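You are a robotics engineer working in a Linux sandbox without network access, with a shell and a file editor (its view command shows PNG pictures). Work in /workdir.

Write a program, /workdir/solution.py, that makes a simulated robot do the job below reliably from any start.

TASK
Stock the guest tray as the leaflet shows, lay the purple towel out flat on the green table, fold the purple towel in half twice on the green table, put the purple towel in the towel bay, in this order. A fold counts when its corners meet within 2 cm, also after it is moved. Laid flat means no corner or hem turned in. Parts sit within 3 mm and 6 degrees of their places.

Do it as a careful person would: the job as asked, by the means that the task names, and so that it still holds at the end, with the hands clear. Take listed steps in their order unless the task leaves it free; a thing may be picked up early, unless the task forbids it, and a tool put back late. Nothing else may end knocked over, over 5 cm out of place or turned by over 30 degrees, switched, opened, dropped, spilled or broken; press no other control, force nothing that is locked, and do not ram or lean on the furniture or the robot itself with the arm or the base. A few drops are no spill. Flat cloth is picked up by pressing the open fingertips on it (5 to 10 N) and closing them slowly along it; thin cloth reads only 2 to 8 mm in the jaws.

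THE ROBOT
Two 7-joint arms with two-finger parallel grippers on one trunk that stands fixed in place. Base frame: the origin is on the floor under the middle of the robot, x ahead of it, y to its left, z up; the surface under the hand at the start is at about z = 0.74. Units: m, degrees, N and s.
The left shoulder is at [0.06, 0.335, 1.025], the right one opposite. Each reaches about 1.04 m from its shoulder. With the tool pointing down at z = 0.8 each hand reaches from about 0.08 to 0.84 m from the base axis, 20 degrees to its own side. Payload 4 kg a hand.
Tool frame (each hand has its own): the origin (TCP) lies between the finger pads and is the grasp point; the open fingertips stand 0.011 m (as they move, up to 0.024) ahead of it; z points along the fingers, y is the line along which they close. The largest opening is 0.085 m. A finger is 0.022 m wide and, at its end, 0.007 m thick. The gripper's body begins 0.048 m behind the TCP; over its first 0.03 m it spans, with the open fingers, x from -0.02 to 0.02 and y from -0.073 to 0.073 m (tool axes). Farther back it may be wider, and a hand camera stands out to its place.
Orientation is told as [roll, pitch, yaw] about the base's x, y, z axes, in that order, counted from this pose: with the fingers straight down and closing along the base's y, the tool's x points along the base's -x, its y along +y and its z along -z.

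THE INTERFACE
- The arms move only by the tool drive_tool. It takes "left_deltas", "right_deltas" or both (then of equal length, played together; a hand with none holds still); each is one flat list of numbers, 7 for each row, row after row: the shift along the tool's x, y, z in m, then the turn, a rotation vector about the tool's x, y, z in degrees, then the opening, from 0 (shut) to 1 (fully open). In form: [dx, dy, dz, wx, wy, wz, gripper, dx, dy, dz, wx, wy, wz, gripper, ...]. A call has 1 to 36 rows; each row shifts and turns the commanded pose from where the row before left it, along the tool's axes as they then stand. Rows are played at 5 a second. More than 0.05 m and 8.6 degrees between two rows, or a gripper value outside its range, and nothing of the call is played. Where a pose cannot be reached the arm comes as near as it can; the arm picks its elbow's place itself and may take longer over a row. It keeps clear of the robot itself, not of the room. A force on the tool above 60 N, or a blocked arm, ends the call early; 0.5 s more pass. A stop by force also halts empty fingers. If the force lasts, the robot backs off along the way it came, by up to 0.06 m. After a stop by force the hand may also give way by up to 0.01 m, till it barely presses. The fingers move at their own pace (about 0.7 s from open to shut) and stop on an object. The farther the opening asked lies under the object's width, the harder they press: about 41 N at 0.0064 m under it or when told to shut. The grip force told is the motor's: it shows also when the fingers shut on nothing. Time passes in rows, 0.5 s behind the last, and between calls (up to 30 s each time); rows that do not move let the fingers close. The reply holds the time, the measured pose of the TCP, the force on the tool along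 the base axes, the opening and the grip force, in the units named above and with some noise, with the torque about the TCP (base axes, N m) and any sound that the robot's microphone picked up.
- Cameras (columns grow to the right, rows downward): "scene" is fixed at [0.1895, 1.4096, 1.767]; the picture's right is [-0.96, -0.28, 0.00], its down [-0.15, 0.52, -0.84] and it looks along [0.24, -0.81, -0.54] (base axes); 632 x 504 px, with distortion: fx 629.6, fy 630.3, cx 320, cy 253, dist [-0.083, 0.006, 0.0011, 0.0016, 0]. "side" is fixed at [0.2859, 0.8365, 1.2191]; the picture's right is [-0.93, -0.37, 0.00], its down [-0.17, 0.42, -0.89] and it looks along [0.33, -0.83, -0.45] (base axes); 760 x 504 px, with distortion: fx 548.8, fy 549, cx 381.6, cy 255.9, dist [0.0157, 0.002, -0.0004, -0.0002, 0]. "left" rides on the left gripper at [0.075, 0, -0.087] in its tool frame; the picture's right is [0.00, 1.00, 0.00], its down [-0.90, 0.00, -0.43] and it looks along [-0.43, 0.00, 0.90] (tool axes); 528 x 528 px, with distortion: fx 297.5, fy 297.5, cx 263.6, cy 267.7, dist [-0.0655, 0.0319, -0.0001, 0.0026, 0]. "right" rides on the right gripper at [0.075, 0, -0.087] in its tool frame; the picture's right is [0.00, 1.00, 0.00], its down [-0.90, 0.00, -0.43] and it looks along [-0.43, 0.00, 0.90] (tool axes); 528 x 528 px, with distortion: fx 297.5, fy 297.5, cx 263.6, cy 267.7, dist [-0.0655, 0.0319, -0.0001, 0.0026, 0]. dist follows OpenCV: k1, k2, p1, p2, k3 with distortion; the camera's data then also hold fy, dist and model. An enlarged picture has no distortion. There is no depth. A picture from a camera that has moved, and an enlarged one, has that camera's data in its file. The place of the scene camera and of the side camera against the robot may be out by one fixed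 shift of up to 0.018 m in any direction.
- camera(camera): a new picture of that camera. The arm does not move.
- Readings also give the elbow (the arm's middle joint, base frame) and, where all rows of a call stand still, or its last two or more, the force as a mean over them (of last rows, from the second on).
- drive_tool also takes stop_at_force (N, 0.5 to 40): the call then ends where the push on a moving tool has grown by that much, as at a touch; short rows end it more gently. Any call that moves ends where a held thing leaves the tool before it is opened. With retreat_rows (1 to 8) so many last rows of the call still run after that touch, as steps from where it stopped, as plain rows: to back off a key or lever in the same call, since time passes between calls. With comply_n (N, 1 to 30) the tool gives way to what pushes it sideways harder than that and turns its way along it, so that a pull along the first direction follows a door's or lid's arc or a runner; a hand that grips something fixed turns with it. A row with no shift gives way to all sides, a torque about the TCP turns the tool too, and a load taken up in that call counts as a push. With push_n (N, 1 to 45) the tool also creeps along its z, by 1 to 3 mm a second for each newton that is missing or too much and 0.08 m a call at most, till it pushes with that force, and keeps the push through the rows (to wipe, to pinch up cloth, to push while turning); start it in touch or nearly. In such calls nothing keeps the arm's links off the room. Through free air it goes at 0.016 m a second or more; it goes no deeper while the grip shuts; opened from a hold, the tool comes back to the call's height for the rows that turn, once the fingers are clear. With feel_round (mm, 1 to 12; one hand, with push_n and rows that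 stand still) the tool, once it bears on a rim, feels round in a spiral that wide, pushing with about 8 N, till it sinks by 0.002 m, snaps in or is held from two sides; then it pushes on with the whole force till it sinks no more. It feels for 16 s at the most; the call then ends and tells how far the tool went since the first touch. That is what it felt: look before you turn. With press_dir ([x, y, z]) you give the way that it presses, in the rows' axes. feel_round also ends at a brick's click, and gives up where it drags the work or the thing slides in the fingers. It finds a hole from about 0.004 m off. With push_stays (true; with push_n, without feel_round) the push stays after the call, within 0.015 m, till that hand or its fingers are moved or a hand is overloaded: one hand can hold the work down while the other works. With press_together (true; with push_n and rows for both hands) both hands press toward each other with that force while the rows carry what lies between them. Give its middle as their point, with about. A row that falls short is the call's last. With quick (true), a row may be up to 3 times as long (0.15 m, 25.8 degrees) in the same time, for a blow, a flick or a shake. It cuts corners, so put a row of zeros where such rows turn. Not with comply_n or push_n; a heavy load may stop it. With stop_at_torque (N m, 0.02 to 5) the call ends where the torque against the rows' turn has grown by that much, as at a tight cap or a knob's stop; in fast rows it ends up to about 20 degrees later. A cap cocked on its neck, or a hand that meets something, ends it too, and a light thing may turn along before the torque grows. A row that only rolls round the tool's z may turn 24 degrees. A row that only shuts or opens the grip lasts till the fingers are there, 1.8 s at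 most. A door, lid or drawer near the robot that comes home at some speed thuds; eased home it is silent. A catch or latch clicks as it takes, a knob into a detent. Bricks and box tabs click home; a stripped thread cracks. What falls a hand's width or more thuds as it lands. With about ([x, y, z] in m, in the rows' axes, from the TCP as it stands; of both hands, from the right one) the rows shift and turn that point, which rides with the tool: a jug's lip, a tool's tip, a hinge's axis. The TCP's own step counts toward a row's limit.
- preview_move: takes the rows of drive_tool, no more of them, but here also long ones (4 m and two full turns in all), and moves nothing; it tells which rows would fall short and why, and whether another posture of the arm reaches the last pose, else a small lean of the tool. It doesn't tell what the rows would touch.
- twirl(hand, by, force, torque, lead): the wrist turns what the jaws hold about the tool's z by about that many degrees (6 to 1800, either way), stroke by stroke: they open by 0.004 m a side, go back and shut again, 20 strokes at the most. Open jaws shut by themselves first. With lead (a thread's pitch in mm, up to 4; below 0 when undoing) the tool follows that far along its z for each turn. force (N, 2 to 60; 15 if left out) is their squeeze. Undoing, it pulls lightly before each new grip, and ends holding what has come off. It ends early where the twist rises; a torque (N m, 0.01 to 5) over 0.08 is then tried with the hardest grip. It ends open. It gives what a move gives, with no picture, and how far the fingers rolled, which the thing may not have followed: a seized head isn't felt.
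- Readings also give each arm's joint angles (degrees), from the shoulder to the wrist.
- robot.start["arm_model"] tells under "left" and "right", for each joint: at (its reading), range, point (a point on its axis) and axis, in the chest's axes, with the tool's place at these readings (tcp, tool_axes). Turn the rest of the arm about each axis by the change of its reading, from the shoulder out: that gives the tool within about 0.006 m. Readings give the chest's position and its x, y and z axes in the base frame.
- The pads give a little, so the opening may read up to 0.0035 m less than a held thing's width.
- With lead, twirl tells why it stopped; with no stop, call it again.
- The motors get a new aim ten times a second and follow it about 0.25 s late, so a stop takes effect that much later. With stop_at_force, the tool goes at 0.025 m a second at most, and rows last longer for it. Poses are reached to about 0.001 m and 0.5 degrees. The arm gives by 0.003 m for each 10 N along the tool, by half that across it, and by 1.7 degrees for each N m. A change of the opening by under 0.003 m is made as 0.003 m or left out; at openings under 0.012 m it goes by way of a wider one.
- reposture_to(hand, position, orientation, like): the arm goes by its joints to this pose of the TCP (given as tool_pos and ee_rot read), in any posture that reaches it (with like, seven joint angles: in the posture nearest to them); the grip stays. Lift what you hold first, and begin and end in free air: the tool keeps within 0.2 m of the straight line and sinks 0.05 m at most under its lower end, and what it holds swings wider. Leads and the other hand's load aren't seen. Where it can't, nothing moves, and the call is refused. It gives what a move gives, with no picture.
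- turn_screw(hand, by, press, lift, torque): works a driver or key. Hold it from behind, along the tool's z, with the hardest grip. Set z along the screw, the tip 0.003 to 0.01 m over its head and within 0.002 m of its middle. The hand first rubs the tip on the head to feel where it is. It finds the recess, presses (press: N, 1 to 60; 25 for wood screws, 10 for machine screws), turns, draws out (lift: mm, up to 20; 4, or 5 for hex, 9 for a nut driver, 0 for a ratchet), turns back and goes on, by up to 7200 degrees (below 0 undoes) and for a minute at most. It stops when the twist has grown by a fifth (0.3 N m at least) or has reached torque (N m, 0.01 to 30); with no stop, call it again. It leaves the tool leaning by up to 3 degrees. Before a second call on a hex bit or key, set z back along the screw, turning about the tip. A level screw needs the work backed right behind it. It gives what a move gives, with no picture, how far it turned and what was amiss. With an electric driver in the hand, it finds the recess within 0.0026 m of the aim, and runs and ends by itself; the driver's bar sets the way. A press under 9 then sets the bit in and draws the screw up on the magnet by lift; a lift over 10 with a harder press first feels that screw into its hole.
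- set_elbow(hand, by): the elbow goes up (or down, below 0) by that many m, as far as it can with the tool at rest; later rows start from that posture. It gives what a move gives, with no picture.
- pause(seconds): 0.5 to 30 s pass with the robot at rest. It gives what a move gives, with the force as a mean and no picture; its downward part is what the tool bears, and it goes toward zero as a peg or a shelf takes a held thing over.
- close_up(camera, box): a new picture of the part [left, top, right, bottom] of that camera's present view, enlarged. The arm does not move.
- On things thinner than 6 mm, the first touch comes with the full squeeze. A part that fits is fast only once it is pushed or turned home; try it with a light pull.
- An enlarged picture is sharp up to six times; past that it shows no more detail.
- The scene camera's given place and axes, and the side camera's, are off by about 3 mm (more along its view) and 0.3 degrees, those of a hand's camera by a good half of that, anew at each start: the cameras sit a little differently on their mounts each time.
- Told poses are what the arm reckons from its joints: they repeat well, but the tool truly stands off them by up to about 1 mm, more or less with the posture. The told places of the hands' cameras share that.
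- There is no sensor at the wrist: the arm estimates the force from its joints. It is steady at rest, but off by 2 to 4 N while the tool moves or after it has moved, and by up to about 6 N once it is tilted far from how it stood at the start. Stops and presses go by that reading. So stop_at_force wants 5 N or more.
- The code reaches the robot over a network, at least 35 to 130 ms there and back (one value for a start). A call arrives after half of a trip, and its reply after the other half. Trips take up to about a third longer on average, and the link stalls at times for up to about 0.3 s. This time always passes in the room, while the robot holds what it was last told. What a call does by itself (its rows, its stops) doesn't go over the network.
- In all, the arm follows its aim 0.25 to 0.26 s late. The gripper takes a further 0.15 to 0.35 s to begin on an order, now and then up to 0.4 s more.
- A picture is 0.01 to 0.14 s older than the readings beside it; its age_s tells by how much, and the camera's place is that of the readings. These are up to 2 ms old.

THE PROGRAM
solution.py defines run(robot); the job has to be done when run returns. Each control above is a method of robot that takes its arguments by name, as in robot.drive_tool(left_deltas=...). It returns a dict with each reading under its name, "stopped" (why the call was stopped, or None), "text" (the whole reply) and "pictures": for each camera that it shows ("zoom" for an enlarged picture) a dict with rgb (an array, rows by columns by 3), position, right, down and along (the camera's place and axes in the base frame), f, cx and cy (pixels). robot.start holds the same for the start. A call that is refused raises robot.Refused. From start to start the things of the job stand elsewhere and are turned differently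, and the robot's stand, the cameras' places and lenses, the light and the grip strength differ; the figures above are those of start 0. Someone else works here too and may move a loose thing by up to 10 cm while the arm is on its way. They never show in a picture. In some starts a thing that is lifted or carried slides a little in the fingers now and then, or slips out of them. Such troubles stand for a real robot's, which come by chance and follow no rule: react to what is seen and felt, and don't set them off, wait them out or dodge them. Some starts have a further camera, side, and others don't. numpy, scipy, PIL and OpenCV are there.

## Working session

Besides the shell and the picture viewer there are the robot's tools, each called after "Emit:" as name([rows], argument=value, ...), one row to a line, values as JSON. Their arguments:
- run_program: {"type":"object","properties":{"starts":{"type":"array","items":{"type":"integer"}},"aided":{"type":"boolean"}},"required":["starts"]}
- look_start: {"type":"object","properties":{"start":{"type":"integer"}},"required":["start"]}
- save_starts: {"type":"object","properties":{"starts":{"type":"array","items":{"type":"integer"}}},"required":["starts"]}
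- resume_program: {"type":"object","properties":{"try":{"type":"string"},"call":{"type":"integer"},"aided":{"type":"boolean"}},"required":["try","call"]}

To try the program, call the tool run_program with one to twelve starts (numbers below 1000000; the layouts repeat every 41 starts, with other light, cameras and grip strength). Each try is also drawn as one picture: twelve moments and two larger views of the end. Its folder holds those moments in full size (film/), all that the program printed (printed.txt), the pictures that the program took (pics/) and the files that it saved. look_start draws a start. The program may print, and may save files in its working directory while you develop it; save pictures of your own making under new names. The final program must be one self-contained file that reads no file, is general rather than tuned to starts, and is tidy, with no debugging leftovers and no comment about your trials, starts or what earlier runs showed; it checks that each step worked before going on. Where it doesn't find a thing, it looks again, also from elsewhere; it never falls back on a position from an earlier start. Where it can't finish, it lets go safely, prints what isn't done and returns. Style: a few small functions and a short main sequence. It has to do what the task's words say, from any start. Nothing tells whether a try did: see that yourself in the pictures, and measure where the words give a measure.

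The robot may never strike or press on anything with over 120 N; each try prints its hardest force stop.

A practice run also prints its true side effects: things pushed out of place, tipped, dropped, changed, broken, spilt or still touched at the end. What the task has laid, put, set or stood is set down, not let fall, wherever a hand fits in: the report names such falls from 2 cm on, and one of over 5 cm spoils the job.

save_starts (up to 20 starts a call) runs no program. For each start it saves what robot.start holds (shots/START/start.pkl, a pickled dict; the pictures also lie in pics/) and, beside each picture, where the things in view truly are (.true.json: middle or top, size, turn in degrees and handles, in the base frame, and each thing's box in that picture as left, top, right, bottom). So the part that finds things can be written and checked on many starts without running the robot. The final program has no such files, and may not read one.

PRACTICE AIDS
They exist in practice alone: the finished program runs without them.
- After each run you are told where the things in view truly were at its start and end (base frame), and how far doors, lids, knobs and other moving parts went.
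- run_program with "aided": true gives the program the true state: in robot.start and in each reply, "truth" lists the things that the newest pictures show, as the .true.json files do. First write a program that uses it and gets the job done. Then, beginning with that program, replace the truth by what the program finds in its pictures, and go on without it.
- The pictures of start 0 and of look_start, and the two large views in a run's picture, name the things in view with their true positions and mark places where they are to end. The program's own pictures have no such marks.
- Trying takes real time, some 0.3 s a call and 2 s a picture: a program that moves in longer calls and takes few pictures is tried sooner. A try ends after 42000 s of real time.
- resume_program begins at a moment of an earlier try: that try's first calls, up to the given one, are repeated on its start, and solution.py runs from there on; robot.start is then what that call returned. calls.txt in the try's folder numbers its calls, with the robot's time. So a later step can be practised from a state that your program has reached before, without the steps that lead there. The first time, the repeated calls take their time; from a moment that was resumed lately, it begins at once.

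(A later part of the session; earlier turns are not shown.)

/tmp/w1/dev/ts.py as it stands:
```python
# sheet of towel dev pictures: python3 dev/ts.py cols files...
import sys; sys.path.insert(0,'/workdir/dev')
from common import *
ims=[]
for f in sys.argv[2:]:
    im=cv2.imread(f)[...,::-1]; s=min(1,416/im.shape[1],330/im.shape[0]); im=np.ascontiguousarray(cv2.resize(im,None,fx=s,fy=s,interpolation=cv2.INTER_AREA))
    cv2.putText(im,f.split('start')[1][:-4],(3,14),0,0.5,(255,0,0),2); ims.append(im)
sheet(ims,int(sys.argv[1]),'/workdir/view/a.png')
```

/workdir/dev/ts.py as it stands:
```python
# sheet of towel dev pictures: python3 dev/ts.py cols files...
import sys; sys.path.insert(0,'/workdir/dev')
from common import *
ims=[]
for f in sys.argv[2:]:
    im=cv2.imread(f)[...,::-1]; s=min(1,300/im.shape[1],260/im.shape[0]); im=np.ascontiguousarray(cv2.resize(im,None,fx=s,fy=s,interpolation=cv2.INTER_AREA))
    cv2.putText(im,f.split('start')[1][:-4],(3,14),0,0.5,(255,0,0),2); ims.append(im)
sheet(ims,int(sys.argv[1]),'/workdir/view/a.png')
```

Emit:
run_program(starts=[208,218,220,225,229,232,235])

```text
start 208: the program ran to its end; ended at 595 s after 309 calls; force stops 0; side effects: none; picture: runs/052_start208/film.png
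truly, at the start (base frame, m): guest tray middle [0.574, -0.545, 0.753], turned -109.0 degrees; green rinsing cup middle [0.505, 0.255, 0.784], turned -90.0 degrees; green cup lid middle [0.304, 0.27, 0.758], turned 15.0 degrees; shampoo bottle middle [0.585, 0.14, 0.79], turned -90.0 degrees; body wash bottle middle [0.515, 0.14, 0.79], turned -90.0 degrees; white soap dish middle [0.3, 0.095, 0.754], turned 1.0 degrees; yellow soap bar middle [0.435, 0.155, 0.759], turned -90.0 degrees; toothbrush box middle [0.59, 0.275, 0.827], turned -90.0 degrees; toothbrush box middle [0.59, 0.215, 0.827], turned -90.0 degrees; purple towel middle [0.488, -0.156, 0.754], its own corners [[0.626, -0.046, 0.743], [0.385, 0.024, 0.744], [0.362, -0.267, 0.743], [0.555, -0.336, 0.758]], 62% lying open; green table top [0.67, -0.15, 0.74], turned -90.0 degrees; towel bay top [0.507, -0.522, 0.745], turned -109.0 degrees; grey parts board middle [0.47, 0.2, 0.753], turned -90.0 degrees
truly, at the end (base frame, m): guest tray middle [0.574, -0.545, 0.753], turned -109.0 degrees; green rinsing cup middle [0.721, -0.53, 0.791], turned -91.0 degrees; green cup lid middle [0.722, -0.529, 0.836], turned 42.0 degrees; shampoo bottle middle [0.632, -0.579, 0.788], turned -109.0 degrees; body wash bottle middle [0.611, -0.638, 0.788], turned -109.0 degrees; white soap dish middle [0.656, -0.511, 0.769], turned 71.0 degrees; yellow soap bar middle [0.654, -0.511, 0.776], turned -109.0 degrees; toothbrush box middle [0.703, -0.603, 0.825], turned -109.0 degrees; toothbrush box middle [0.685, -0.659, 0.825], turned -109.0 degrees; purple towel middle [0.506, -0.519, 0.757], its own corners [[0.411, -0.582, 0.752], [0.418, -0.563, 0.767], [0.413, -0.56, 0.748], [0.407, -0.567, 0.753]], 27%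 lying open; green table top [0.67, -0.15, 0.74], turned -90.0 degrees; towel bay top [0.507, -0.522, 0.745], turned -109.0 degrees; grey parts board middle [0.47, 0.2, 0.753], turned -90.0 degrees

start 218: the program ran to its end; ended at 599 s after 306 calls; force stops 0; side effects: none; picture: runs/052_start218/film.png
truly, at the start (base frame, m): guest tray middle [0.686, -0.429, 0.753], turned 78.0 degrees; green rinsing cup middle [0.351, 0.398, 0.782], turned 171.0 degrees; green cup lid middle [0.462, 0.383, 0.761], turned -93.0 degrees; shampoo bottle middle [0.688, 0.241, 0.783], turned 0.0 degrees; body wash bottle middle [0.556, 0.263, 0.79], turned -93.0 degrees; white soap dish middle [0.371, 0.283, 0.756], turned -18.0 degrees; yellow soap bar middle [0.477, 0.282, 0.759], turned -93.0 degrees; toothbrush box middle [0.638, 0.394, 0.827], turned -93.0 degrees; toothbrush box middle [0.635, 0.334, 0.827], turned -93.0 degrees; purple towel middle [0.582, -0.002, 0.754], its own corners [[0.696, 0.132, 0.743], [0.446, 0.155, 0.744], [0.48, -0.135, 0.743], [0.682, -0.166, 0.758]], 62% lying open; green table top [0.72, 0.0, 0.74], turned -90.0 degrees; towel bay top [0.755, -0.443, 0.745], turned 78.0 degrees
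truly, at the end (base frame, m): guest tray middle [0.686, -0.428, 0.753], turned 78.0 degrees; green rinsing cup middle [0.541, -0.461, 0.791], turned 158.0 degrees; green cup lid middle [0.542, -0.461, 0.836], turned -106.0 degrees; shampoo bottle middle [0.625, -0.401, 0.788], turned 79.0 degrees; body wash bottle middle [0.636, -0.34, 0.788], turned 79.0 degrees; white soap dish middle [0.609, -0.471, 0.769], turned -102.0 degrees; yellow soap bar middle [0.611, -0.471, 0.776], turned -102.0 degrees; toothbrush box middle [0.561, -0.329, 0.825], turned -102.0 degrees; toothbrush box middle [0.549, -0.387, 0.825], turned -102.0 degrees; purple towel middle [0.753, -0.45, 0.759], its own corners [[0.663, -0.51, 0.759], [0.667, -0.504, 0.765], [0.673, -0.513, 0.748], [0.665, -0.517, 0.754]], 26% lying open; green table top [0.72, 0.0, 0.74], turned -90.0 degrees; towel bay top [0.754, -0.443, 0.745], turned 78.0 degrees; grey parts board middle [0.514, 0.325, 0.753], turned -93.0 degrees

start 220: the program ran to its end; ended at 922 s after 444 calls; force stops 0; side effects: none; picture: runs/052_start220/film.png
truly, at the start (base frame, m): guest tray middle [0.744, -0.578, 0.753], turned 39.0 degrees; green rinsing cup middle [0.608, 0.287, 0.784], turned -90.0 degrees; green cup lid middle [0.518, 0.288, 0.761], turned -90.0 degrees; shampoo bottle middle [0.687, 0.171, 0.79], turned -90.0 degrees; body wash bottle middle [0.617, 0.172, 0.79], turned -90.0 degrees; white soap dish middle [0.407, 0.177, 0.754], turned 158.0 degrees; yellow soap bar middle [0.432, 0.306, 0.759], turned -104.0 degrees; toothbrush box middle [0.693, 0.306, 0.827], turned -90.0 degrees; toothbrush box middle [0.692, 0.246, 0.827], turned -90.0 degrees; purple towel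 middle [0.582, -0.121, 0.754], its own corners [[0.709, 0.002, 0.743], [0.462, 0.048, 0.744], [0.468, -0.244, 0.743], [0.666, -0.294, 0.758]], 62% lying open; green table top [0.77, -0.1, 0.74], turned -90.0 degrees; towel bay top [0.788, -0.633, 0.745], turned 39.0 degrees
truly, at the end (base frame, m): guest tray middle [0.744, -0.578, 0.753], turned 39.0 degrees; green rinsing cup middle [0.612, -0.512, 0.791], turned -99.0 degrees; green cup lid middle [0.613, -0.512, 0.836], turned -91.0 degrees; shampoo bottle middle [0.714, -0.518, 0.788], turned 39.0 degrees; body wash bottle middle [0.762, -0.48, 0.788], turned 37.0 degrees; white soap dish middle [0.658, -0.563, 0.769], turned 39.0 degrees; yellow soap bar middle [0.659, -0.564, 0.776], turned -141.0 degrees; toothbrush box middle [0.665, -0.46, 0.825], turned -141.0 degrees; toothbrush box middle [0.711, -0.422, 0.825], turned -141.0 degrees; purple towel middle [0.789, -0.631, 0.758], its own corners [[0.775, -0.737, 0.76], [0.773, -0.732, 0.765], [0.775, -0.739, 0.748], [0.783, -0.74, 0.754]], 27% lying open; green table top [0.77, -0.1, 0.74], turned -90.0 degrees; towel bay top [0.788, -0.633, 0.745], turned 39.0 degrees; grey parts board middle [0.572, 0.232, 0.753], turned -90.0 degrees
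truly, parts that move: brown carton left bottom flap turns from 90 (shut) to 0 (open) degrees: 0 at the start, 0 to 0 on the way, 0 at the end; brown carton front bottom flap turns from 90 (shut) to 0 (open) degrees: 0 at the start, 0 to 0 on the way, 0 at the end; brown carton back bottom flap turns from 90 (shut) to 0 (open) degrees: 0 at the start, 0 to 0 on the way, 0 at the end; brown carton right bottom flap turns from 90 (shut) to 0 (open) degrees: -0 at the start, -0 to -0 on the way, -0 at the end
Trouble: the right hand fell short
Trouble: the body wash has turned in the fingers
Trouble: the body wash does not sit in its place

start 225: the program ran to its end; ended at 688 s after 316 calls; force stops 0; side effects: none; picture: runs/052_start225/film.png
truly, at the start (base frame, m): guest tray middle [0.583, -0.528, 0.753], turned -41.0 degrees; green rinsing cup middle [0.57, 0.322, 0.784], turned -94.0 degrees; green cup lid middle [0.48, 0.329, 0.761], turned -94.0 degrees; shampoo bottle middle [0.641, 0.201, 0.79], turned -94.0 degrees; body wash bottle middle [0.407, 0.26, 0.79], turned 80.0 degrees; white soap dish middle [0.367, 0.346, 0.754], turned 115.0 degrees; yellow soap bar middle [0.369, 0.209, 0.758], turned 6.0 degrees; toothbrush box middle [0.656, 0.336, 0.827], turned -94.0 degrees; toothbrush box middle [0.652, 0.276, 0.827], turned -94.0 degrees; purple towel middle [0.548, -0.073, 0.754], its own corners [[0.697, 0.021, 0.743], [0.465, 0.117, 0.744], [0.411, -0.17, 0.743], [0.594, -0.26, 0.758]], 63% lying open; green table top [0.72, -0.1, 0.74], turned -90.0 degrees; towel bay top [0.537, -0.58, 0.745], turned -41.0 degrees; grey parts board middle [0.531, 0.27, 0.753], turned -94.0 degrees
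truly, at the end (base frame, m): guest tray middle [0.582, -0.528, 0.753], turned -41.0 degrees; green rinsing cup middle [0.624, -0.386, 0.791], turned -114.0 degrees; green cup lid middle [0.624, -0.386, 0.836], turned -109.0 degrees; shampoo bottle middle [0.636, -0.487, 0.788], turned -41.0 degrees; body wash bottle middle [0.683, -0.527, 0.788], turned -42.0 degrees; white soap dish middle [0.582, -0.44, 0.769], turned 139.0 degrees; yellow soap bar middle [0.581, -0.441, 0.776], turned -41.0 degrees; toothbrush box middle [0.729, -0.468, 0.825], turned 139.0 degrees; toothbrush box middle [0.685, -0.428, 0.825], turned -41.0 degrees; purple towel middle [0.534, -0.583, 0.758], its own corners [[0.428, -0.592, 0.759], [0.43, -0.585, 0.766], [0.426, -0.592, 0.748], [0.429, -0.588, 0.754]], 27% lying open; green table top [0.72, -0.1, 0.74], turned -90.0 degrees; towel bay top [0.536, -0.58, 0.745], turned -41.0 degrees; grey parts board middle [0.531, 0.27, 0.753], turned -94.0 degrees
truly, parts that move: brown carton left bottom flap turns from 90 (shut) to 0 (open) degrees: 0 at the start, 0 to 0 on the way, 0 at the end; brown carton front bottom flap turns from 90 (shut) to 0 (open) degrees: 0 at the start, 0 to 0 on the way, 0 at the end; brown carton back bottom flap turns from 90 (shut) to 0 (open) degrees: 0 at the start, 0 to 0 on the way, 0 at the end; brown carton right bottom flap turns from 90 (shut) to 0 (open) degrees: -0 at the start, -0 to -0 on the way, -0 at the end

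start 229: the program ran to its end; ended at 1086 s after 586 calls; force stops 0; side effects: none; picture: runs/052_start229/film.png
truly, at the start (base frame, m): guest tray middle [0.671, -0.319, 0.753], turned -96.0 degrees; green rinsing cup middle [0.656, 0.382, 0.784], turned -88.0 degrees; green cup lid middle [0.566, 0.379, 0.761], turned -88.0 degrees; shampoo bottle middle [0.74, 0.269, 0.79], turned -88.0 degrees; body wash bottle middle [0.67, 0.267, 0.79], turned -88.0 degrees; white soap dish middle [0.454, 0.365, 0.754], turned 130.0 degrees; yellow soap bar middle [0.487, 0.259, 0.759], turned 75.0 degrees; toothbrush box middle [0.741, 0.404, 0.827], turned -88.0 degrees; toothbrush box middle [0.742, 0.344, 0.827], turned -88.0 degrees; purple towel middle [0.626, 0.012, 0.754], its own corners [[0.787, 0.085, 0.743], [0.571, 0.213, 0.744], [0.476, -0.063, 0.743], [0.645, -0.178, 0.758]], 63% lying open; green table top [0.82, 0.0, 0.74], turned -90.0 degrees; towel bay top [0.601, -0.311, 0.745], turned -96.0 degrees; grey parts board middle [0.623, 0.326, 0.753], turned -88.0 degrees
truly, at the end (base frame, m): guest tray middle [0.671, -0.319, 0.753], turned -96.0 degrees; green rinsing cup middle [0.812, -0.272, 0.791], turned -96.0 degrees; green cup lid middle [0.812, -0.273, 0.836], turned -85.0 degrees; shampoo bottle middle [0.736, -0.34, 0.788], turned -96.0 degrees; body wash bottle middle [0.728, -0.401, 0.788], turned -94.0 degrees; white soap dish middle [0.743, -0.269, 0.769], turned 84.0 degrees; yellow soap bar middle [0.742, -0.268, 0.776], turned 83.0 degrees; toothbrush box middle [0.804, -0.406, 0.825], turned -96.0 degrees; toothbrush box middle [0.811, -0.346, 0.825], turned -96.0 degrees; purple towel middle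 [0.602, -0.326, 0.758], its own corners [[0.516, -0.393, 0.759], [0.516, -0.387, 0.765], [0.517, -0.393, 0.748], [0.517, -0.396, 0.754]], 26% lying open; green table top [0.82, 0.0, 0.74], turned -90.0 degrees; towel bay top [0.601, -0.311, 0.745], turned -96.0 degrees; grey parts board middle [0.623, 0.326, 0.753], turned -88.0 degrees
truly, parts that move: brown carton left bottom flap turns from 90 (shut) to 0 (open) degrees: 0 at the start, 0 to 0 on the way, 0 at the end; brown carton front bottom flap turns from 90 (shut) to 0 (open) degrees: 0 at the start, 0 to 0 on the way, 0 at the end; brown carton back bottom flap turns from 90 (shut) to 0 (open) degrees: 0 at the start, 0 to 0 on the way, 0 at the end; brown carton right bottom flap turns from 90 (shut) to 0 (open) degrees: -0 at the start, -0 to -0 on the way, -0 at the end
Trouble: stopped in row 8 (right hand): the held thing left the tool; the commanded pose is now the measured one
Trouble: stopped in row 7 (right hand): the held thing left the tool; the commanded pose is now the measured one
Trouble: the toothbrush box lies otherwise than it seemed
Trouble: the toothbrush box would not go into its seat
Trouble: the toothbrush box would not go into its seat
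Trouble: stopped in row 8 (left hand): the held thing left the tool; the commanded pose is now the measured one
Trouble: the soap has turned in the fingers

start 232: the program ran to its end; ended at 701 s after 346 calls; force stops 0; side effects: none; picture: runs/052_start232/film.png
truly, at the start (base frame, m): guest tray middle [0.469, -0.39, 0.753], turned -104.0 degrees; green rinsing cup middle [0.283, 0.397, 0.784], turned 32.0 degrees; green cup lid middle [0.365, 0.355, 0.761], turned -90.0 degrees; shampoo bottle middle [0.535, 0.24, 0.79], turned -90.0 degrees; body wash bottle middle [0.465, 0.24, 0.79], turned -90.0 degrees; white soap dish middle [0.278, 0.238, 0.756], turned -40.0 degrees; yellow soap bar middle [0.385, 0.255, 0.759], turned -90.0 degrees; toothbrush box middle [0.54, 0.375, 0.827], turned -90.0 degrees; toothbrush box middle [0.54, 0.315, 0.827], turned -90.0 degrees; purple towel middle [0.461, -0.049, 0.754], its own corners [[0.597, 0.065, 0.743], [0.353, 0.128, 0.744], [0.338, -0.163, 0.743], [0.533, -0.227, 0.758]], 63% lying open; green table top [0.62, -0.05, 0.74], turned -90.0 degrees; towel bay top [0.401, -0.374, 0.745], turned -104.0 degrees; grey parts board middle [0.42, 0.3, 0.753], turned -90.0 degrees; leaflet middle [0.798, -0.14, 0.873], turned -85.0 degrees
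truly, at the end (base frame, m): guest tray middle [0.469, -0.39, 0.753], turned -104.0 degrees; green rinsing cup middle [0.615, -0.362, 0.791], turned 33.0 degrees; green cup lid middle [0.614, -0.362, 0.836], turned -91.0 degrees; shampoo bottle middle [0.53, -0.42, 0.788], turned -104.0 degrees; body wash bottle middle [0.516, -0.48, 0.788], turned -104.0 degrees; white soap dish middle [0.546, -0.35, 0.769], turned -104.0 degrees; yellow soap bar middle [0.545, -0.349, 0.776], turned -104.0 degrees; toothbrush box middle [0.59, -0.494, 0.825], turned -104.0 degrees; toothbrush box middle [0.604, -0.436, 0.825], turned -103.0 degrees; purple towel middle [0.403, -0.371, 0.76], its own corners [[0.311, -0.417, 0.758], [0.312, -0.422, 0.777], [0.315, -0.427, 0.748], [0.313, -0.412, 0.755]], 26% lying open; green table top [0.62, -0.05, 0.74], turned -90.0 degrees; towel bay top [0.401, -0.374, 0.745], turned -104.0 degrees; grey parts board middle [0.42, 0.3, 0.753], turned -90.0 degrees
Trouble: stopped in row 15 (left hand): the held thing left the tool; the commanded pose is now the measured one

start 235: the program ran to its end; ended at 700 s after 336 calls; force stops 0; side effects: none; picture: runs/052_start235/film.png
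truly, at the start (base frame, m): guest tray middle [0.641, -0.502, 0.753], turned -55.0 degrees; green rinsing cup middle [0.6, 0.342, 0.784], turned -94.0 degrees; green cup lid middle [0.51, 0.348, 0.761], turned -94.0 degrees; shampoo bottle middle [0.427, 0.355, 0.79], turned -4.0 degrees; body wash bottle middle [0.449, 0.44, 0.755], turned -3.0 degrees; white soap dish middle [0.417, 0.264, 0.756], turned 71.0 degrees; yellow soap bar middle [0.523, 0.247, 0.759], turned -94.0 degrees; toothbrush box middle [0.686, 0.356, 0.827], turned -94.0 degrees; toothbrush box middle [0.682, 0.296, 0.827], turned -94.0 degrees; purple towel middle [0.569, -0.049, 0.754], its own corners [[0.7, 0.069, 0.743], [0.455, 0.125, 0.744], [0.45, -0.167, 0.743], [0.646, -0.225, 0.758]], 62% lying open; green table top [0.77, -0.05, 0.74], turned -90.0 degrees; towel bay top [0.584, -0.542, 0.745], turned -55.0 degrees; grey parts board middle [0.561, 0.289, 0.753], turned -94.0 degrees
truly, at the end (base frame, m): guest tray middle [0.641, -0.502, 0.753], turned -55.0 degrees; green rinsing cup middle [0.718, -0.374, 0.791], turned -116.0 degrees; green cup lid middle [0.718, -0.375, 0.836], turned -107.0 degrees; shampoo bottle middle [0.704, -0.476, 0.788], turned -55.0 degrees; body wash bottle middle [0.738, -0.526, 0.788], turned -56.0 degrees; white soap dish middle [0.663, -0.416, 0.769], turned -56.0 degrees; yellow soap bar middle [0.663, -0.418, 0.776], turned -56.0 degrees; toothbrush box middle [0.798, -0.48, 0.825], turned 125.0 degrees; toothbrush box middle [0.765, -0.432, 0.825], turned -56.0 degrees; purple towel middle [0.585, -0.543, 0.76], its own corners [[0.567, -0.652, 0.758], [0.566, -0.643, 0.765], [0.573, -0.644, 0.748], [0.575, -0.654, 0.754]], 27%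 lying open; green table top [0.77, -0.05, 0.74], turned -90.0 degrees; towel bay top [0.584, -0.542, 0.745], turned -55.0 degrees; grey parts board middle [0.561, 0.289, 0.753], turned -94.0 degrees
Trouble: stopped in row 8 (left hand): the held thing left the tool; the commanded pose is now the measured one
```

```bash
cd /workdir; python3 dev/ts.py 7 $(for s in 208 218 220 225 229 232 235; do ls runs/052_start$s/t*_look.jpg | tail -1; done) $(for s in 208 218 220 225 229 232 235; do ls runs/052_start$s/t*_stowed.jpg | tail -1; done); grep -E "TOWEL|AIM|stow|bay|shown" runs/052_start208/log.txt | cut -c1-260
```

```text
[253 475 1505] TOWEL look [[627, -46], [384, 27], [360, -268], [553, -342]] [253 296 206 305] 0.06
[256 483 1551] TOWEL pinched [('left', 0.0061, 'G24.1', [-2.3, 2.3, 6.8], array([ 0.4294, -0.0377,  0.767 ]), np.float64(0.0427), [47.0, 45.7, 0.4, 95.1, 5.5, 35.4, 43.9]), ('right', 0.0046, 'G39.0', [-2.2, 1.9, 7.4], array([ 0.4049, -0.256 ,  0.7669]), np.flo
[257 486 1584] TOWEL laid 
[258 490 1605] TOWEL let go 
[261 493 1612] TOWEL look [[619, -12], [310, 44], [313, -267], [561, -319]] [314 311 253 312] 0.0851
[264 500 1654] TOWEL pinched [('left', 0.0065, 'G19.4', [-2.9, 1.9, 7.7], array([0.3556, 0.0238, 0.7665]), np.float64(0.0461), [50.1, 38.6, 2.0, 114.0, 6.7, 24.3, 34.7]), ('right', 0.0042, 'G38.6', [-4.3, 0.6, 6.5], array([ 0.3567, -0.2475,  0.7672]), np.float
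[266 511 1764] TOWEL laid 
[267 515 1796] TOWEL let go 
[270 517 1804] TOWEL look [[622, 43], [306, 47], [302, -268], [619, -274]] [316 315 317 316] 0.0972
[272 520 1810] shown 312 1.0
[274 525 1843] TOWEL pinched [('left', 0.0046, 'G38.7', [3.0, 1.4, 5.2], array([0.579 , 0.0264, 0.7681]), np.float64(0.0445), [29.4, 58.3, 0.5, 64.4, -2.8, 61.3, 62.7]), ('right', 0.0042, 'G39.0', [1.1, 1.7, 6.9], array([ 0.5762, -0.2568,  0.7673]), np.float64
[275 529 1875] TOWEL turned 
[276 533 1895] TOWEL let go 
[282 536 1905] TOWEL look [[461, 39], [303, 38], [297, -267], [456, -285]] [158 304 160 324] 0.0484
[282 536 1905] AIM [[304, 45, 740], [301, -272, 740], [371, 41, 740], [370, -230, 740]] left 1
[285 542 1917] shown 379 0.94
[287 547 1950] TOWEL pinched [('left', 0.0076, 'G23.0', [0.2, 4.8, 6.0], array([ 0.3716, -0.0022,  0.7694]), np.float64(0.0471), [45.8, 39.3, 6.3, 112.4, -29.9, 24.4, -13.4])]
[288 551 1985] TOWEL turned 
[289 555 2005] TOWEL let go 
[297 562 2025] TOWEL look [[466, -126], [304, -118], [299, -283], [455, -281]] [161 164 156 155] 0.0242
[297 562 2025] stow options [-0.9866, -0.9868, -0.9872, -0.989, -0.9814, -0.984, -0.9903, -0.9832] [[0, 9], [0, 9], [0, 9], [0, -19]]
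[300 569 2039] shown 498 1.0
[302 574 2086] TOWEL pinched [('right', 0.0137, 'G35.9', [-2.1, -1.5, 6.3], array([ 0.3659, -0.2193,  0.777 ]), np.float64(0.0674), [-17.4, 36.7, -24.3, 133.6, -29.9, 11.6, 24.2])]
[303 577 2122] TOWEL lifted 
[304 581 2165] TOWEL over 
[305 584 2207] TOWEL in (0.0125, 31.6, [-1.2, 1.8, 2.3])
[306 588 2230] TOWEL let go 
[306 588 2230] bay [ 507.2 -521.7  745. ] yaw -108.9 tilt 0.0 outward [-0.32 -0.95  0.  ]
[308 593 2243] TOWEL stowed [[610, -466], [454, -413], [406, -582], [553, -618]] [164 175 152 162] 0.0261
[308 593 2243] in bay [-86, -85, -5] [88, 90, -5]
```

View /workdir/view/a.png

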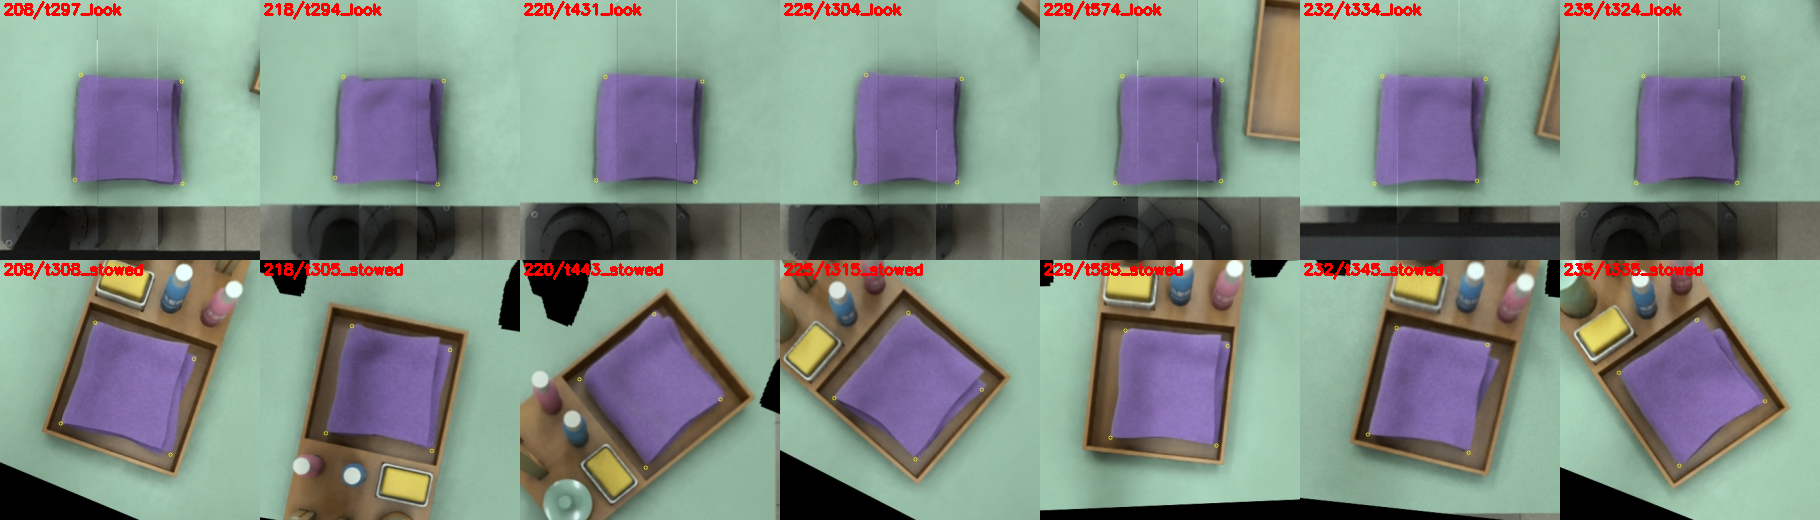

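```bash
cd /workdir; cat dev/tx.py; python3 dev/tx.py 048 049 050 051; for s in 208 218 220 225 229 232 235; do grep -E "\] (bay|AIM|in bay|stow opt)|TOWEL look" runs/052_start$s/log.txt | tail -7| cut -c1-200; echo; done
```

```text
# towel experiments, one line a try. Offsets in mm (toward near edge, toward open end) from corner C
import sys,re,glob,numpy as np
def events(d):
    T=open(d+'/log.txt').read(); L=T.split('\n'); ev=[]
    for a,b in zip(L,L[1:]):
        m=re.search(r'\[(\d+) .*TOWEL (\w+)',a)
        if m and 'true' in b: ev.append((m.group(2),np.array(eval(re.search(r'true (\[\[.*\]\])',b).group(1)),float),a,int(m.group(1))))
    return T,ev
def rel(q,o,ref=None): return (q[:,:2]-(q[2,:2] if ref is None else ref))@np.array([[o[1],-o[0]],o]).T
def worst(q):
    D=np.linalg.norm(q[:,None]-q[None],axis=-1); return max(D[0,1],D[2,3],D[0,3],D[1,2]),D.max()
s=lambda q,k=(0,1,3):' '.join('%3d,%3d'%tuple(np.round(q[i])) for i in k)
def one(d):
    T,ev=events(d); r=dict(name=d.split('/')[-1].replace('_start','_'),var=(re.findall(r'VAR (.*)',T) or [''])[0].replace("'",'').replace(': ','=').replace('0.0','.0'),draws=sum(e[0]=='laid' for e in ev),trouble=len(re.findall('Trouble:',T)))
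    m=re.findall(r'AIM (\[\[.*\]\]) (\w)\w* (\S+)',T); t=[i for i,e in enumerate(ev) if e[0]=='turned']
    if m and len(t)>1:
        p=np.array(eval(m[-1][0]),float)[:,:2]; o=(p[1]-p[0])/np.linalg.norm(p[1]-p[0]); i=t[-1]; c0=ev[i-2][1]
        r.update(hand=m[-1][1]+m[-1][2],strip=np.vstack([rel(c0,o,c0[1,:2])[:1],rel(c0,o)[3:]]),w=re.findall(r"', ([0-9.]+)",ev[i-1][2])[0])
        mid=(p[2]+p[3]+o*45)/2; r['aim']=rel(np.array([c0[1,:2]-2*o*((c0[1,:2]-mid)@o)+(p[3]-p[2])-o*((p[3]-p[2])@o)]),o,c0[2,:2])[0]
        r['fold']=rel(ev[i+1][1],o); r['z']=ev[i+1][1][:,2]-740
    m=re.findall(r'outward \[(.*)\]',T); st=[e for e in ev if e[0]=='stowed']
    if m and st: r['bay']=rel(st[-1][1],np.array(list(map(float,m[-1].split())))[:2]); r['zb']=st[-1][1][:,2]-745
    return r
def load(runs): return [one(d) for run in runs for d in sorted(glob.glob(f'/workdir/runs/{run}_start*'))]
if __name__=='__main__':
    for r in load(sys.argv[1:]):
        print(r['name'].ljust(7),'d%d T%d'%(r['draws'],r['trouble']),end=' ')
        if 'fold' in r: print(r['hand'].ljust(3),'AB,DC',s(r['strip'],(0,1)),'| aim',s([r['aim']],(0,)),'| ABD',s(r['fold']),'zB%3d'%r['z'][1],'[%2d %2d]'%worst(r['fold']),end=' ')
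        if 'bay' in r: print('| bay',s(r['bay']),'zB%3d'%r['zb'][1],'[%2d %2d]'%worst(r['bay']),end=' ')
        print(r['var'])
048_1   d2 T0 l1  AB,DC   0, 10  -2, -5 | aim  -6,  6 | ABD   2,  2  -7, -1   2, -5 zB 24 [ 9  9] {plan=[base, tilt, near, diag, far, wig]}
048_12  d2 T0 r1  AB,DC   3, 14  -2,  0 | aim  -7, 11 | ABD   5,  4  -4,  5   2,  0 zB 24 [ 9  9] {plan=[tilt, near, diag, far, wig, hem]}
048_14  d1 T0 l1  AB,DC   1, 13 -10, -1 | aim  -8, 10 | ABD  -5,  3 -12,  3  -7,  0 zB 23 [12 12] {plan=[far, wig, hem, small, base, tilt]}
048_19  d5 T1 l1  AB,DC   2, 17   0, -6 | aim  -5,  5 | ABD   6, -2  -1, -4   3, -5 zB 24 [ 7  7] {plan=[small, base, tilt, near, diag, far]}
048_21  d1 T0 l1  AB,DC  -6, 10  -6,  1 | aim  -2, 11 | ABD   4,  6   2,  1  -3,  3 zB 20 [ 7  7] {plan=[near, diag, far, wig, hem, small]}
048_6   d2 T0 l1  AB,DC  -2, 15  -3, -4 | aim  -2, -1 | ABD  -6,  1  -2, -4   0, -4 zB 27 [ 7  7] {plan=[diag, far, wig, hem, small, base]}
048_9   d2 T0 r1  AB,DC   0, 10  -3, -1 | aim  -7,  9 | ABD   0, 12  -5,  4   0, -1 zB 27 [12 12] {plan=[hem, small, base, tilt, near, diag]}
049_0   d1 T0 l1  AB,DC   2, 10   2,  2 | aim  -1, 14 | ABD   6, 10  -1,  4   4,  1 zB 23 [ 9 11] {plan=[N42, N30, R28, R42s]}
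049_2   d1 T0 l1  AB,DC   3, 12  -3, -2 | aim  -5,  9 | ABD   3,  3  -7,  4   1, -2 zB 23 [10 10] {plan=[N42, R28, N50t, N30]}
049_32  d2 T0 r1  AB,DC  -1, 14  -6, -5 | aim  -5,  5 | ABD  -2,  7  -6,  2  -2, -5 zB 25 [12 12] {plan=[N50t, R42s, N42, N30]}
049_38  d2 T0 l1  AB,DC  -1, 12   2, -7 | aim  -2,  5 | ABD   1,  2  -4,  0   5, -7 zB 25 [ 9 11] {plan=[R50t, N30, N42, R42s]}
049_4   d1 T0 l1  AB,DC   0, 14   2, -5 | aim   0,  6 | ABD   8, -1   5,  0   5, -5 zB 22 [ 7  8] {plan=[N30, N42, R42s, R28]}
049_5   d1 T0 l1  AB,DC   5, 14   3,  4 | aim  -3, 13 | ABD   7,  5  -3,  4   6,  4 zB 22 [10 10] {plan=[R28, N42, N50t, R50t]}
049_8   d2 T0 l1  AB,DC  -1, 12   0, -1 | aim  -1,  6 | ABD   3, 10   1,  2   5,  1 zB 26 [ 9 10] {plan=[N42, R50t, N30, R28]}
050_0   d1 T0 l1  AB,DC   2, 12   1,  2 | aim   0, 12 | ABD  10,  6   1,  8   4,  2 zB 22 [ 9 12] {plan=[t45s, t45o, t30, t30s, t45s], inset=.06, more=.006}
050_14  d1 T0 l1  AB,DC   3, 13  -9,  0 | aim  -5, 13 | ABD  -2, 11  -4,  6  -6,  3 zB 22 [ 9 11] {plan=[t30s, t45o, t45s, t30, t45n], inset=.06, more=.006}
050_2   d2 T0 l1  AB,DC   4, 17   2, -4 | aim  -1,  7 | ABD   6,  1   3, -1   4, -3 zB 22 [ 4  6] {plan=[t45o, t45s, t30s, t30, t45n], inset=.06, more=.006}
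050_21  d1 T0 l1  AB,DC   0, 14  -5,  1 | aim  -4, 14 | ABD   1,  9  -1,  8  -1,  2 zB 21 [ 8  9] {plan=[t45s, t30s, t45o, t30, t45n], inset=.068, more=.008}
050_4   d1 T0 l1  AB,DC   1, 15   0, -1 | aim  -4, 14 | ABD   8,  3   2,  4   4,  0 zB 21 [ 6  8] {plan=[t45o, t30, t45s, t30s, t45o], inset=.068, more=.008}
050_5   d1 T0 l1  AB,DC   2,  8   1, -1 | aim  -3, 10 | ABD   5, 13   1, -1   4,  0 zB 22 [14 14] {plan=[t30, t45s, t45o, t30s, t45n], inset=.06, more=.006}
050_8   d1 T0 l1  AB,DC   1, 12   2,  2 | aim  -3, 13 | ABD   4,  6   1,  1   5,  2 zB 20 [ 5  7] {plan=[t45n, t45s, t30, t45o, t30s], inset=.068, more=.008}
051_10  d1 T0 r1  AB,DC   2, 15  -2, -2 | aim  -5, 13 | ABD   6,  2   0,  3   4, -2 zB 21 [ 7  7] | bay   0, -4  -5, -7  -5,  3 zB 20 [ 8  9] 
051_15  d2 T0 r1  AB,DC   0, 12   1,-10 | aim  -2,  6 | ABD   5,  2   0, -2   4, -9 zB 26 [11 11] | bay -13, -4 -16, -7  -7,-20 zB 24 [21 21] 
051_22  d2 T0 l1  AB,DC   0, 13   1, -4 | aim  -1,  5 | ABD   7, -2   2, -6   4, -4 zB 24 [ 6  7] | bay   5,  4   7, -4   1,  9 zB 22 [ 9 14] 
051_24  d2 T0 l1  AB,DC  -3, 14   3,-12 | aim   3,  6 | ABD   7,  1   9, -6   5,-12 zB 19 [13 13] | bay   6,  9  15, -5   6, -4 zB 17 [16 16] 
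051_27  d2 T0 r1  AB,DC  -3,  9   1, -8 | aim   1,  6 | ABD   4,  6   0,  0   4, -8 zB 22 [14 14] | bay   5, -7   3, -8   5,-19 zB 22 [19 19] 
051_35  d4 T0 l1  AB,DC   4, 15   1, -6 | aim  -4,  5 | ABD   6, 10  -2, 13   2, -6 zB 16 [16 19] | bay   0,  8  -7, 12  -1,  2 zB 19 [13 13] 
051_39  d1 T0 r1  AB,DC   3, 16   3, -2 | aim  -3,  9 | ABD   6,  3  -2,  4   5, -1 zB 21 [ 7  8] | bay  13, -2   7,  0   8,  3 zB 20 [ 8 13] 
[270 517 1804] TOWEL look [[622, 43], [306, 47], [302, -268], [619, -274]] [316 315 317 316] 0.0972
[282 536 1905] TOWEL look [[461, 39], [303, 38], [297, -267], [456, -285]] [158 304 160 324] 0.0484
[282 536 1905] AIM [[304, 45, 740], [301, -272, 740], [371, 41, 740], [370, -230, 740]] left 1
[297 562 2025] TOWEL look [[466, -126], [304, -118], [299, -283], [455, -281]] [161 164 156 155] 0.0242
[297 562 2025] stow options [-0.9866, -0.9868, -0.9872, -0.989, -0.9814, -0.984, -0.9903, -0.9832] [[0, 9], [0, 9], [0, 9], [0, -19]]
[306 588 2230] bay [ 507.2 -521.7  745. ] yaw -108.9 tilt 0.0 outward [-0.32 -0.95  0.  ]
[308 593 2243] in bay [-86, -85, -5] [88, 90, -5]

[267 515 1653] TOWEL look [[658, 168], [345, 171], [353, -140], [669, -143]] [313 310 316 311] 0.0947
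[279 535 1752] TOWEL look [[500, 162], [343, 156], [348, -143], [505, -155]] [157 299 157 317] 0.0472
[279 535 1752] AIM [[343, 169, 740], [351, -143, 740], [410, 166, 740], [419, -97, 740]] left 1
[294 562 1878] TOWEL look [[510, 3], [355, 15], [345, -143], [503, -152]] [155 157 158 154] 0.0236
[294 562 1878] stow options [0.0008, 0.0016, 0.0068, 0.0015, -0.0059, 0.0071, 0.0135, 0.0109] [[0, 9], [0, 9], [0, 9], [0, -19]]
[303 590 2105] bay [ 753.1 -444.6  745. ] yaw 78.0 tilt 0.0 outward [-0.21 -0.98  0.  ]
[305 597 2118] in bay [-92, -91, -5] [74, 83, -5]

[404 833 2628] TOWEL look [[716, 74], [403, 66], [398, -245], [714, -245]] [313 310 316 319] 0.0968
[416 855 2750] TOWEL look [[558, 64], [399, 54], [398, -244], [554, -257]] [158 297 156 320] 0.0484
[416 855 2750] AIM [[401, 69, 740], [398, -246, 740], [468, 68, 740], [467, -207, 740]] right 1
[431 884 2909] TOWEL look [[557, -106], [399, -92], [396, -244], [551, -255]] [159 152 154 148] 0.024
[431 884 2909] stow options [-1.0188, -1.007, -1.01, -1.0053, -0.0145, -0.0015, -0.003, 0.0073] [[0, -4], [0, -4], [0, -9], [0, -19]]
[441 915 3264] bay [ 786.4 -632.2  745. ] yaw 38.9 tilt 0.0 outward [ 0.63 -0.78  0.  ]
[443 920 3277] in bay [-82, -86, -5] [92, 81, -5]

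[276 599 1939] TOWEL look [[669, 89], [355, 84], [349, -224], [667, -233]] [313 307 317 321] 0.0977
[288 621 2050] TOWEL look [[508, 80], [351, 70], [351, -226], [507, -244]] [157 296 157 323] 0.0487
[288 621 2050] AIM [[354, 86, 740], [350, -227, 740], [420, 84, 740], [419, -188, 740]] left 1
[304 650 2202] TOWEL look [[512, -93], [346, -77], [348, -233], [506, -240]] [166 155 158 147] 0.024
[304 650 2202] stow options [-0.9948, -0.9929, -0.9911, -0.9898, 0.0178, 0.0055, 0.0163, 0.0181] [[0, 9], [0, 9], [0, 9], [0, -19]]
[313 680 2488] bay [ 535.8 -579.6  745. ] yaw -41.0 tilt 0.0 outward [-0.66 -0.75  0.  ]
[315 686 2505] in bay [-90, -88, -5] [88, 78, -5]

[547 1007 3409] TOWEL look [[755, 171], [442, 165], [439, -149], [755, -148]] [313 313 316 319] 0.0967
[559 1026 3538] TOWEL look [[596, 160], [437, 164], [437, -146], [594, -163]] [158 310 158 323] 0.048
[559 1026 3538] AIM [[440, 163, 740], [438, -149, 740], [507, 159, 740], [507, -108, 740]] left 1
[574 1053 3693] TOWEL look [[598, -7], [435, 5], [438, -158], [592, -160]] [164 162 154 153] 0.0234
[574 1053 3693] stow options [0.0022, -0.0038, -0.0007, 0.0011, 0.0084, 0.0056, -0.0023, 0.0066] [[0, 9], [0, 9], [0, 9], [0, -19]]
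[583 1077 3932] bay [ 601.2 -312.3  745. ] yaw -96.3 tilt 0.0 outward [-0.11 -0.99  0.  ]
[585 1083 3946] in bay [-67, -83, -5] [99, 89, -5]

[307 614 2023] TOWEL look [[569, 157], [256, 157], [255, -155], [572, -161]] [312 312 317 318] 0.0971
[319 633 2140] TOWEL look [[411, 149], [254, 144], [255, -155], [410, -174]] [156 298 156 323] 0.0483
[319 633 2140] AIM [[255, 156, 740], [254, -156, 740], [322, 152, 740], [323, -113, 740]] right 1
[334 664 2295] TOWEL look [[413, -11], [249, 1], [252, -157], [409, -170]] [165 157 157 158] 0.0239
[334 664 2295] stow options [-0.9943, -0.9905, -0.9884, -0.9907, -0.9813, -0.9865, -0.9891, -0.9836] [[0, 9], [0, 9], [0, 9], [0, -19]]
[343 692 2559] bay [ 399.8 -373.7  745. ] yaw -103.7 tilt 0.0 outward [-0.24 -0.97  0.  ]
[345 698 2575] in bay [-85, -87, -5] [82, 91, -5]

[297 617 1893] TOWEL look [[715, 110], [400, 97], [398, -212], [715, -208]] [314 308 316 318] 0.0973
[309 638 1997] TOWEL look [[548, 98], [392, 82], [394, -212], [555, -225]] [157 294 161 322] 0.048
[309 638 1997] AIM [[396, 99, 740], [398, -214, 740], [463, 99, 740], [466, -174, 740]] left 1
[324 665 2141] TOWEL look [[556, -68], [392, -57], [393, -211], [554, -221]] [164 154 162 152] 0.0236
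[324 665 2141] stow options [-0.9942, -0.9924, -0.9906, -0.9888, 0.0182, 0.0114, 0.0146, 0.0178] [[0, 9], [0, 9], [0, 9], [0, -19]]
[333 693 2406] bay [ 582.5 -541.6  745. ] yaw -55.4 tilt 0.0 outward [ 0.57 -0.82  0.  ]
[335 697 2418] in bay [-79, -83, -5] [91, 87, -5]
```

```bash
cd /workdir; grep -n -E "Trouble|stopped|label|body wash" runs/052_start220/log.txt | cut -c1-330
```

```text
10:[14 29 104] update body wash 0.79 [614.2 172.2 747.6] yaw 1.9 tilt 1.2
139:[195 402 1286] label spin -5 [-0.14]
143:[201 417 1319] label [539.2  83.4 740. ] yaw -57.0 tilt 0.0 
152:[211 448 1393] label spin -1 [0.87]
156:[213 450 1398] label spin 0 [0.88]
161:[221 460 1433] label spin 0 [0.75 0.97]
162:[221 460 1434] relay body wash left 0.15 [540.  84. 740.] yaw 60.0 tilt 0.0 grip [ 0.   0.  72.4] yaw -150.0 tilt 180.0
163:[224 470 1453] close body wash [[0.9, 0.9], [0.7, 0.73]] [616.2 171.7 747.9] yaw 5.0 tilt 0.0
165:[227 476 1463] grip body wash 0.03 0.0299 20.2 [-0.1 -0.3  0.2] r[-0.2  0.  -0. ] [14.4, 49.0, -2.6, 74.4, 2.5, 56.8, 130.6]
166:[229 479 1473] in hand body wash 0.8 [-0.6  0.  -0. ] r[-0.2  0.3  0. ] | slid 0.8 [-0.4  0.1  0. ] r[-0.3  0.5  0. ]
168:[229 479 1473] label spin -10 [0.15]
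170:[235 493 1504] close body wash [[0.88, 0.88], [0.7, 0.73]] [540.6  82.5 740. ] yaw 59.1 tilt 0.1
172:[235 493 1504] label [540.7  82.6 740. ] yaw -32.0 tilt 0.0 
173:[235 493 1504] seat body wash 4.3 grip [-10.4  -2.8  71.1] yaw 15.0 tilt 150.0
174:[237 496 1511] close body wash [[0.94, 0.94], [0.56, 0.59]] [541.4  82.4 740.7] yaw -28.2 tilt 0.7
176:[240 502 1522] grip body wash 0.03 0.0299 19.9 [-0.   0.5 -0.3] r[ 0.6  0.2 -0.1] [70.5, 53.2, 28.6, 82.1, 9.4, 38.0, -78.3]
177:[243 512 1552] in hand body wash 0.93 [ 0.3 -0.3 -0. ] r[0.  0.2 0. ] | slid 0.93 [ 0.4 -0.4 -0.6] r[0. 0. 0.]
179:[243 512 1552] label spin -12 [0.]
181:[245 514 1557] in hand body wash 0.93 [0.1 0.1 0. ] r[-0.   0.1 -0. ] | slid 0.93 [ 0.2  0.1 -0.3] r[-0.  -0.1 -0. ]
183:[245 514 1557] label spin -12 [0.]
185:[248 520 1576] lowered body wash 0.2 [-0.2  0.7 -0.3] r[ 0.2 -0.3 -0.3] [-0.4, 2.4, 0.3] [-29.5, 65.3, -13.1, 47.7, -19.3, 62.8, 87.1]
186:[252 525 1589] stopped: the right hand fell short []
187:[252 525 1589] Trouble: Trouble('the right hand fell short')
188:[254 528 1604] stopped: the right hand fell short []
191:[266 543 1646] update body wash 0.79 [ 769.7 -483.1  744.5] yaw 41.4 tilt 6.3
192:[266 543 1647] relay body wash right 2.26 [536.  84. 740.] yaw 60.0 tilt 0.0 grip [-5.  -2.9 73.1] yaw 30.0 tilt 165.0
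193:[269 550 1660] close body wash [[0.91, 0.91], [0.66, 0.69]] [ 762.9 -479.1  746.1] yaw 44.8 tilt 0.1
195:[271 558 1676] close body wash [[0.77, 0.77], [0.56, 0.59]] [ 771.  -469.9  743.2] yaw 47.8 tilt 8.4
197:[274 563 1689] grip body wash 0.03 0.0299 20.0 [ 0.3  0.1 -0.2] r[-0.1 -0.2 -0.1] [-19.0, 64.7, 9.2, 45.1, -33.8, 68.2, -88.7]
198:[277 574 1732] in hand body wash 0.62 [-2.2 -0.7  0.7] r[ 0.2  0.  -0. ] | slid 0.88 [10.9  1.2 -5.9] r[-0.9  8.8  0.3]
201:[277 574 1732] label spin -4 [0.89]
203:[283 582 1754] close body wash [[0.89, 0.89], [0.7, 0.73]] [537.4  83.3 739.5] yaw 59.8 tilt 0.1
205:[283 582 1754] label [537.5  83.  740. ] yaw 61.0 tilt 0.0 
206:[283 582 1754] seat body wash 3.39 grip [-5.5 -1.5 73.1] yaw -165.0 tilt 165.0
207:[285 585 1760] close body wash [[0.87, 0.87], [0.61, 0.64]] [536.7  83.2 739.3] yaw 64.7 tilt 0.1
209:[288 591 1772] grip body wash 0.03 0.0299 20.4 [ 0.5  0.3 -0.5] r[-0.3 -0.4  0.3] [38.2, 48.1, 5.0, 79.9, -21.0, 42.3, -125.1]
210:[291 601 1801] in hand body wash 0.75 [ 0.1 -0.1 -0.1] r[ 0.4  0.2 -0.1] | slid 0.77 [-0.1 -0.3  1.3] r[ 0.6  1.2 -0.2]
212:[291 601 1801] label spin 12 [0.7]
214:[291 601 1801] Trouble: Trouble('the body wash has turned in the fingers')
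215:[294 612 1832] in hand body wash 0.86 [-0.3 -0.3  0. ] r[ 0.2 -0.1 -0. ] | slid 0.87 [-0.6 -0.3  1. ] r[ 0.2  0.4 -0.1]
217:[294 612 1832] label spin -9 [0.74]
221:[313 642 1902] update body wash 1.0 [535.2  85.8 740.3] yaw 59.7 tilt 1.3
222:[316 651 1920] close body wash [[0.89, 0.89], [0.67, 0.7]] [536.2  84.2 740. ] yaw 59.6 tilt 0.1
224:[316 651 1920] label [536.2  84.4 740. ] yaw 57.0 tilt 0.0 
225:[316 651 1921] seat body wash 3.23 grip [-5.5 -1.5 73.1] yaw -165.0 tilt 165.0
226:[318 654 1927] close body wash [[0.88, 0.88], [0.61, 0.64]] [536.   84.3 739.3] yaw 59.3 tilt 0.2
228:[321 660 1939] grip body wash 0.03 0.0299 20.2 [-1.  -0.1 -1. ] r[ 0.3 -0.2  0.4] [40.1, 47.7, 6.6, 80.9, -20.8, 40.8, -130.1]
229:[324 671 1968] in hand body wash 0.77 [-0.5  0.3  0.1] r[-0.2  0.2  0. ] | slid 0.8 [-0.7  0.3  1.2] r[-0.2  1.   0. ]
231:[324 671 1968] label spin 3 [0.73]
233:[326 672 1974] in hand body wash 0.8 [ 0.1 -0.  -0.1] r[-0. -0.  0.] | slid 0.82 [-0.2  0.   1.1] r[-0.   0.7  0. ]
235:[326 672 1974] label spin -1 [0.79]
237:[329 679 1993] lowered body wash 0.0 [ 0.2 -0.1 -0. ] r[-0.2 -0.   0. ] [-1.8, 1.3, 1.3] [-14.6, 64.9, 14.0, 41.5, -28.9, 71.5, -99.6]
239:[334 684 2008] check body wash 0.83 [-7, -6, -2] 0.2 
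240:[334 684 2008] label spin 12 [0.97 0.73]
241:[334 684 2008] Trouble: Trouble('the body wash does not sit in its place')
244:[349 707 2065] update body wash 0.62 [ 769.7 -487.5  745.7] yaw 0.7 tilt 9.0
245:[349 707 2066] relay body wash right 3.3 [532.  84. 740.] yaw 60.0 tilt 0.0 grip [-1.5 -5.5 73.1] yaw 75.0 tilt 165.0
246:[352 718 2089] close body wash [[0.91, 0.91], [0.64, 0.67]] [ 762.9 -481.8  747.2] yaw -0.3 tilt 2.5
248:[354 727 2109] close body wash [[0.77, 0.77], [0.56, 0.59]] [ 769.3 -468.9  743.4] yaw -2.0 tilt 8.2
250:[357 733 2122] grip body wash 0.03 0.0297 19.7 [-0.4 -0.5 -0.8] r[-0.2 -0.3 -0. ] [-21.4, 66.1, 2.3, 41.4, -26.8, 70.3, -88.5]
251:[360 743 2158] in hand body wash 0.62 [-3.6  0.   1. ] r[ 0.  0. -0.] | slid 0.87 [10.2  1.1 -6.1] r[-0.9  8.3  0.3]
254:[360 743 2158] label spin 12 [0.38]
256:[366 752 2185] close body wash [[0.88, 0.88], [0.69, 0.72]] [532.9  82.6 740.2] yaw 60.5 tilt 0.1
258:[366 752 2185] label [533.   82.7 740. ] yaw 97.0 tilt 0.0 
259:[366 752 2185] seat body wash 3.37 grip [-5.5 -1.5 73.1] yaw -165.0 tilt 165.0
260:[368 754 2192] close body wash [[0.88, 0.88], [0.61, 0.64]] [533.   83.  739.4] yaw 103.8 tilt 0.1
262:[371 760 2211] grip body wash 0.03 0.0299 19.3 [-0.1  0.2 -0.8] r[-0.2  0.3  0.2] [30.7, 53.6, -5.7, 67.7, -11.8, 56.5, -95.8]
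263:[374 770 2243] in hand body wash 0.79 [ 0.5  0.1 -0.1] r[ 0.1  0.2 -0. ] | slid 0.8 [0.4 0.1 0.7] r[ 0.2  0.8 -0.1]
265:[374 770 2243] label spin 3 [0.75]
267:[376 771 2248] in hand body wash 0.81 [ 0.3 -0.2 -0.2] r[ 0.1 -0.  -0. ] | slid 0.82 [-0.  -0.2  1.1] r[ 0.1  0.8 -0. ]
269:[376 771 2248] label spin -1 [0.77]
271:[379 778 2267] lowered body wash -0.1 [-0.5  0.5  0.3] r[ 0.1 -0.2  0. ] [-1.2, 0.6, 1.9] [-16.2, 64.9, 8.3, 41.0, -23.1, 70.8, -102.0]
273:[384 784 2284] check body wash 0.82 [-2, 5, -5] 0.4 
274:[384 784 2284] label spin 1 [0.92 0.93]
```

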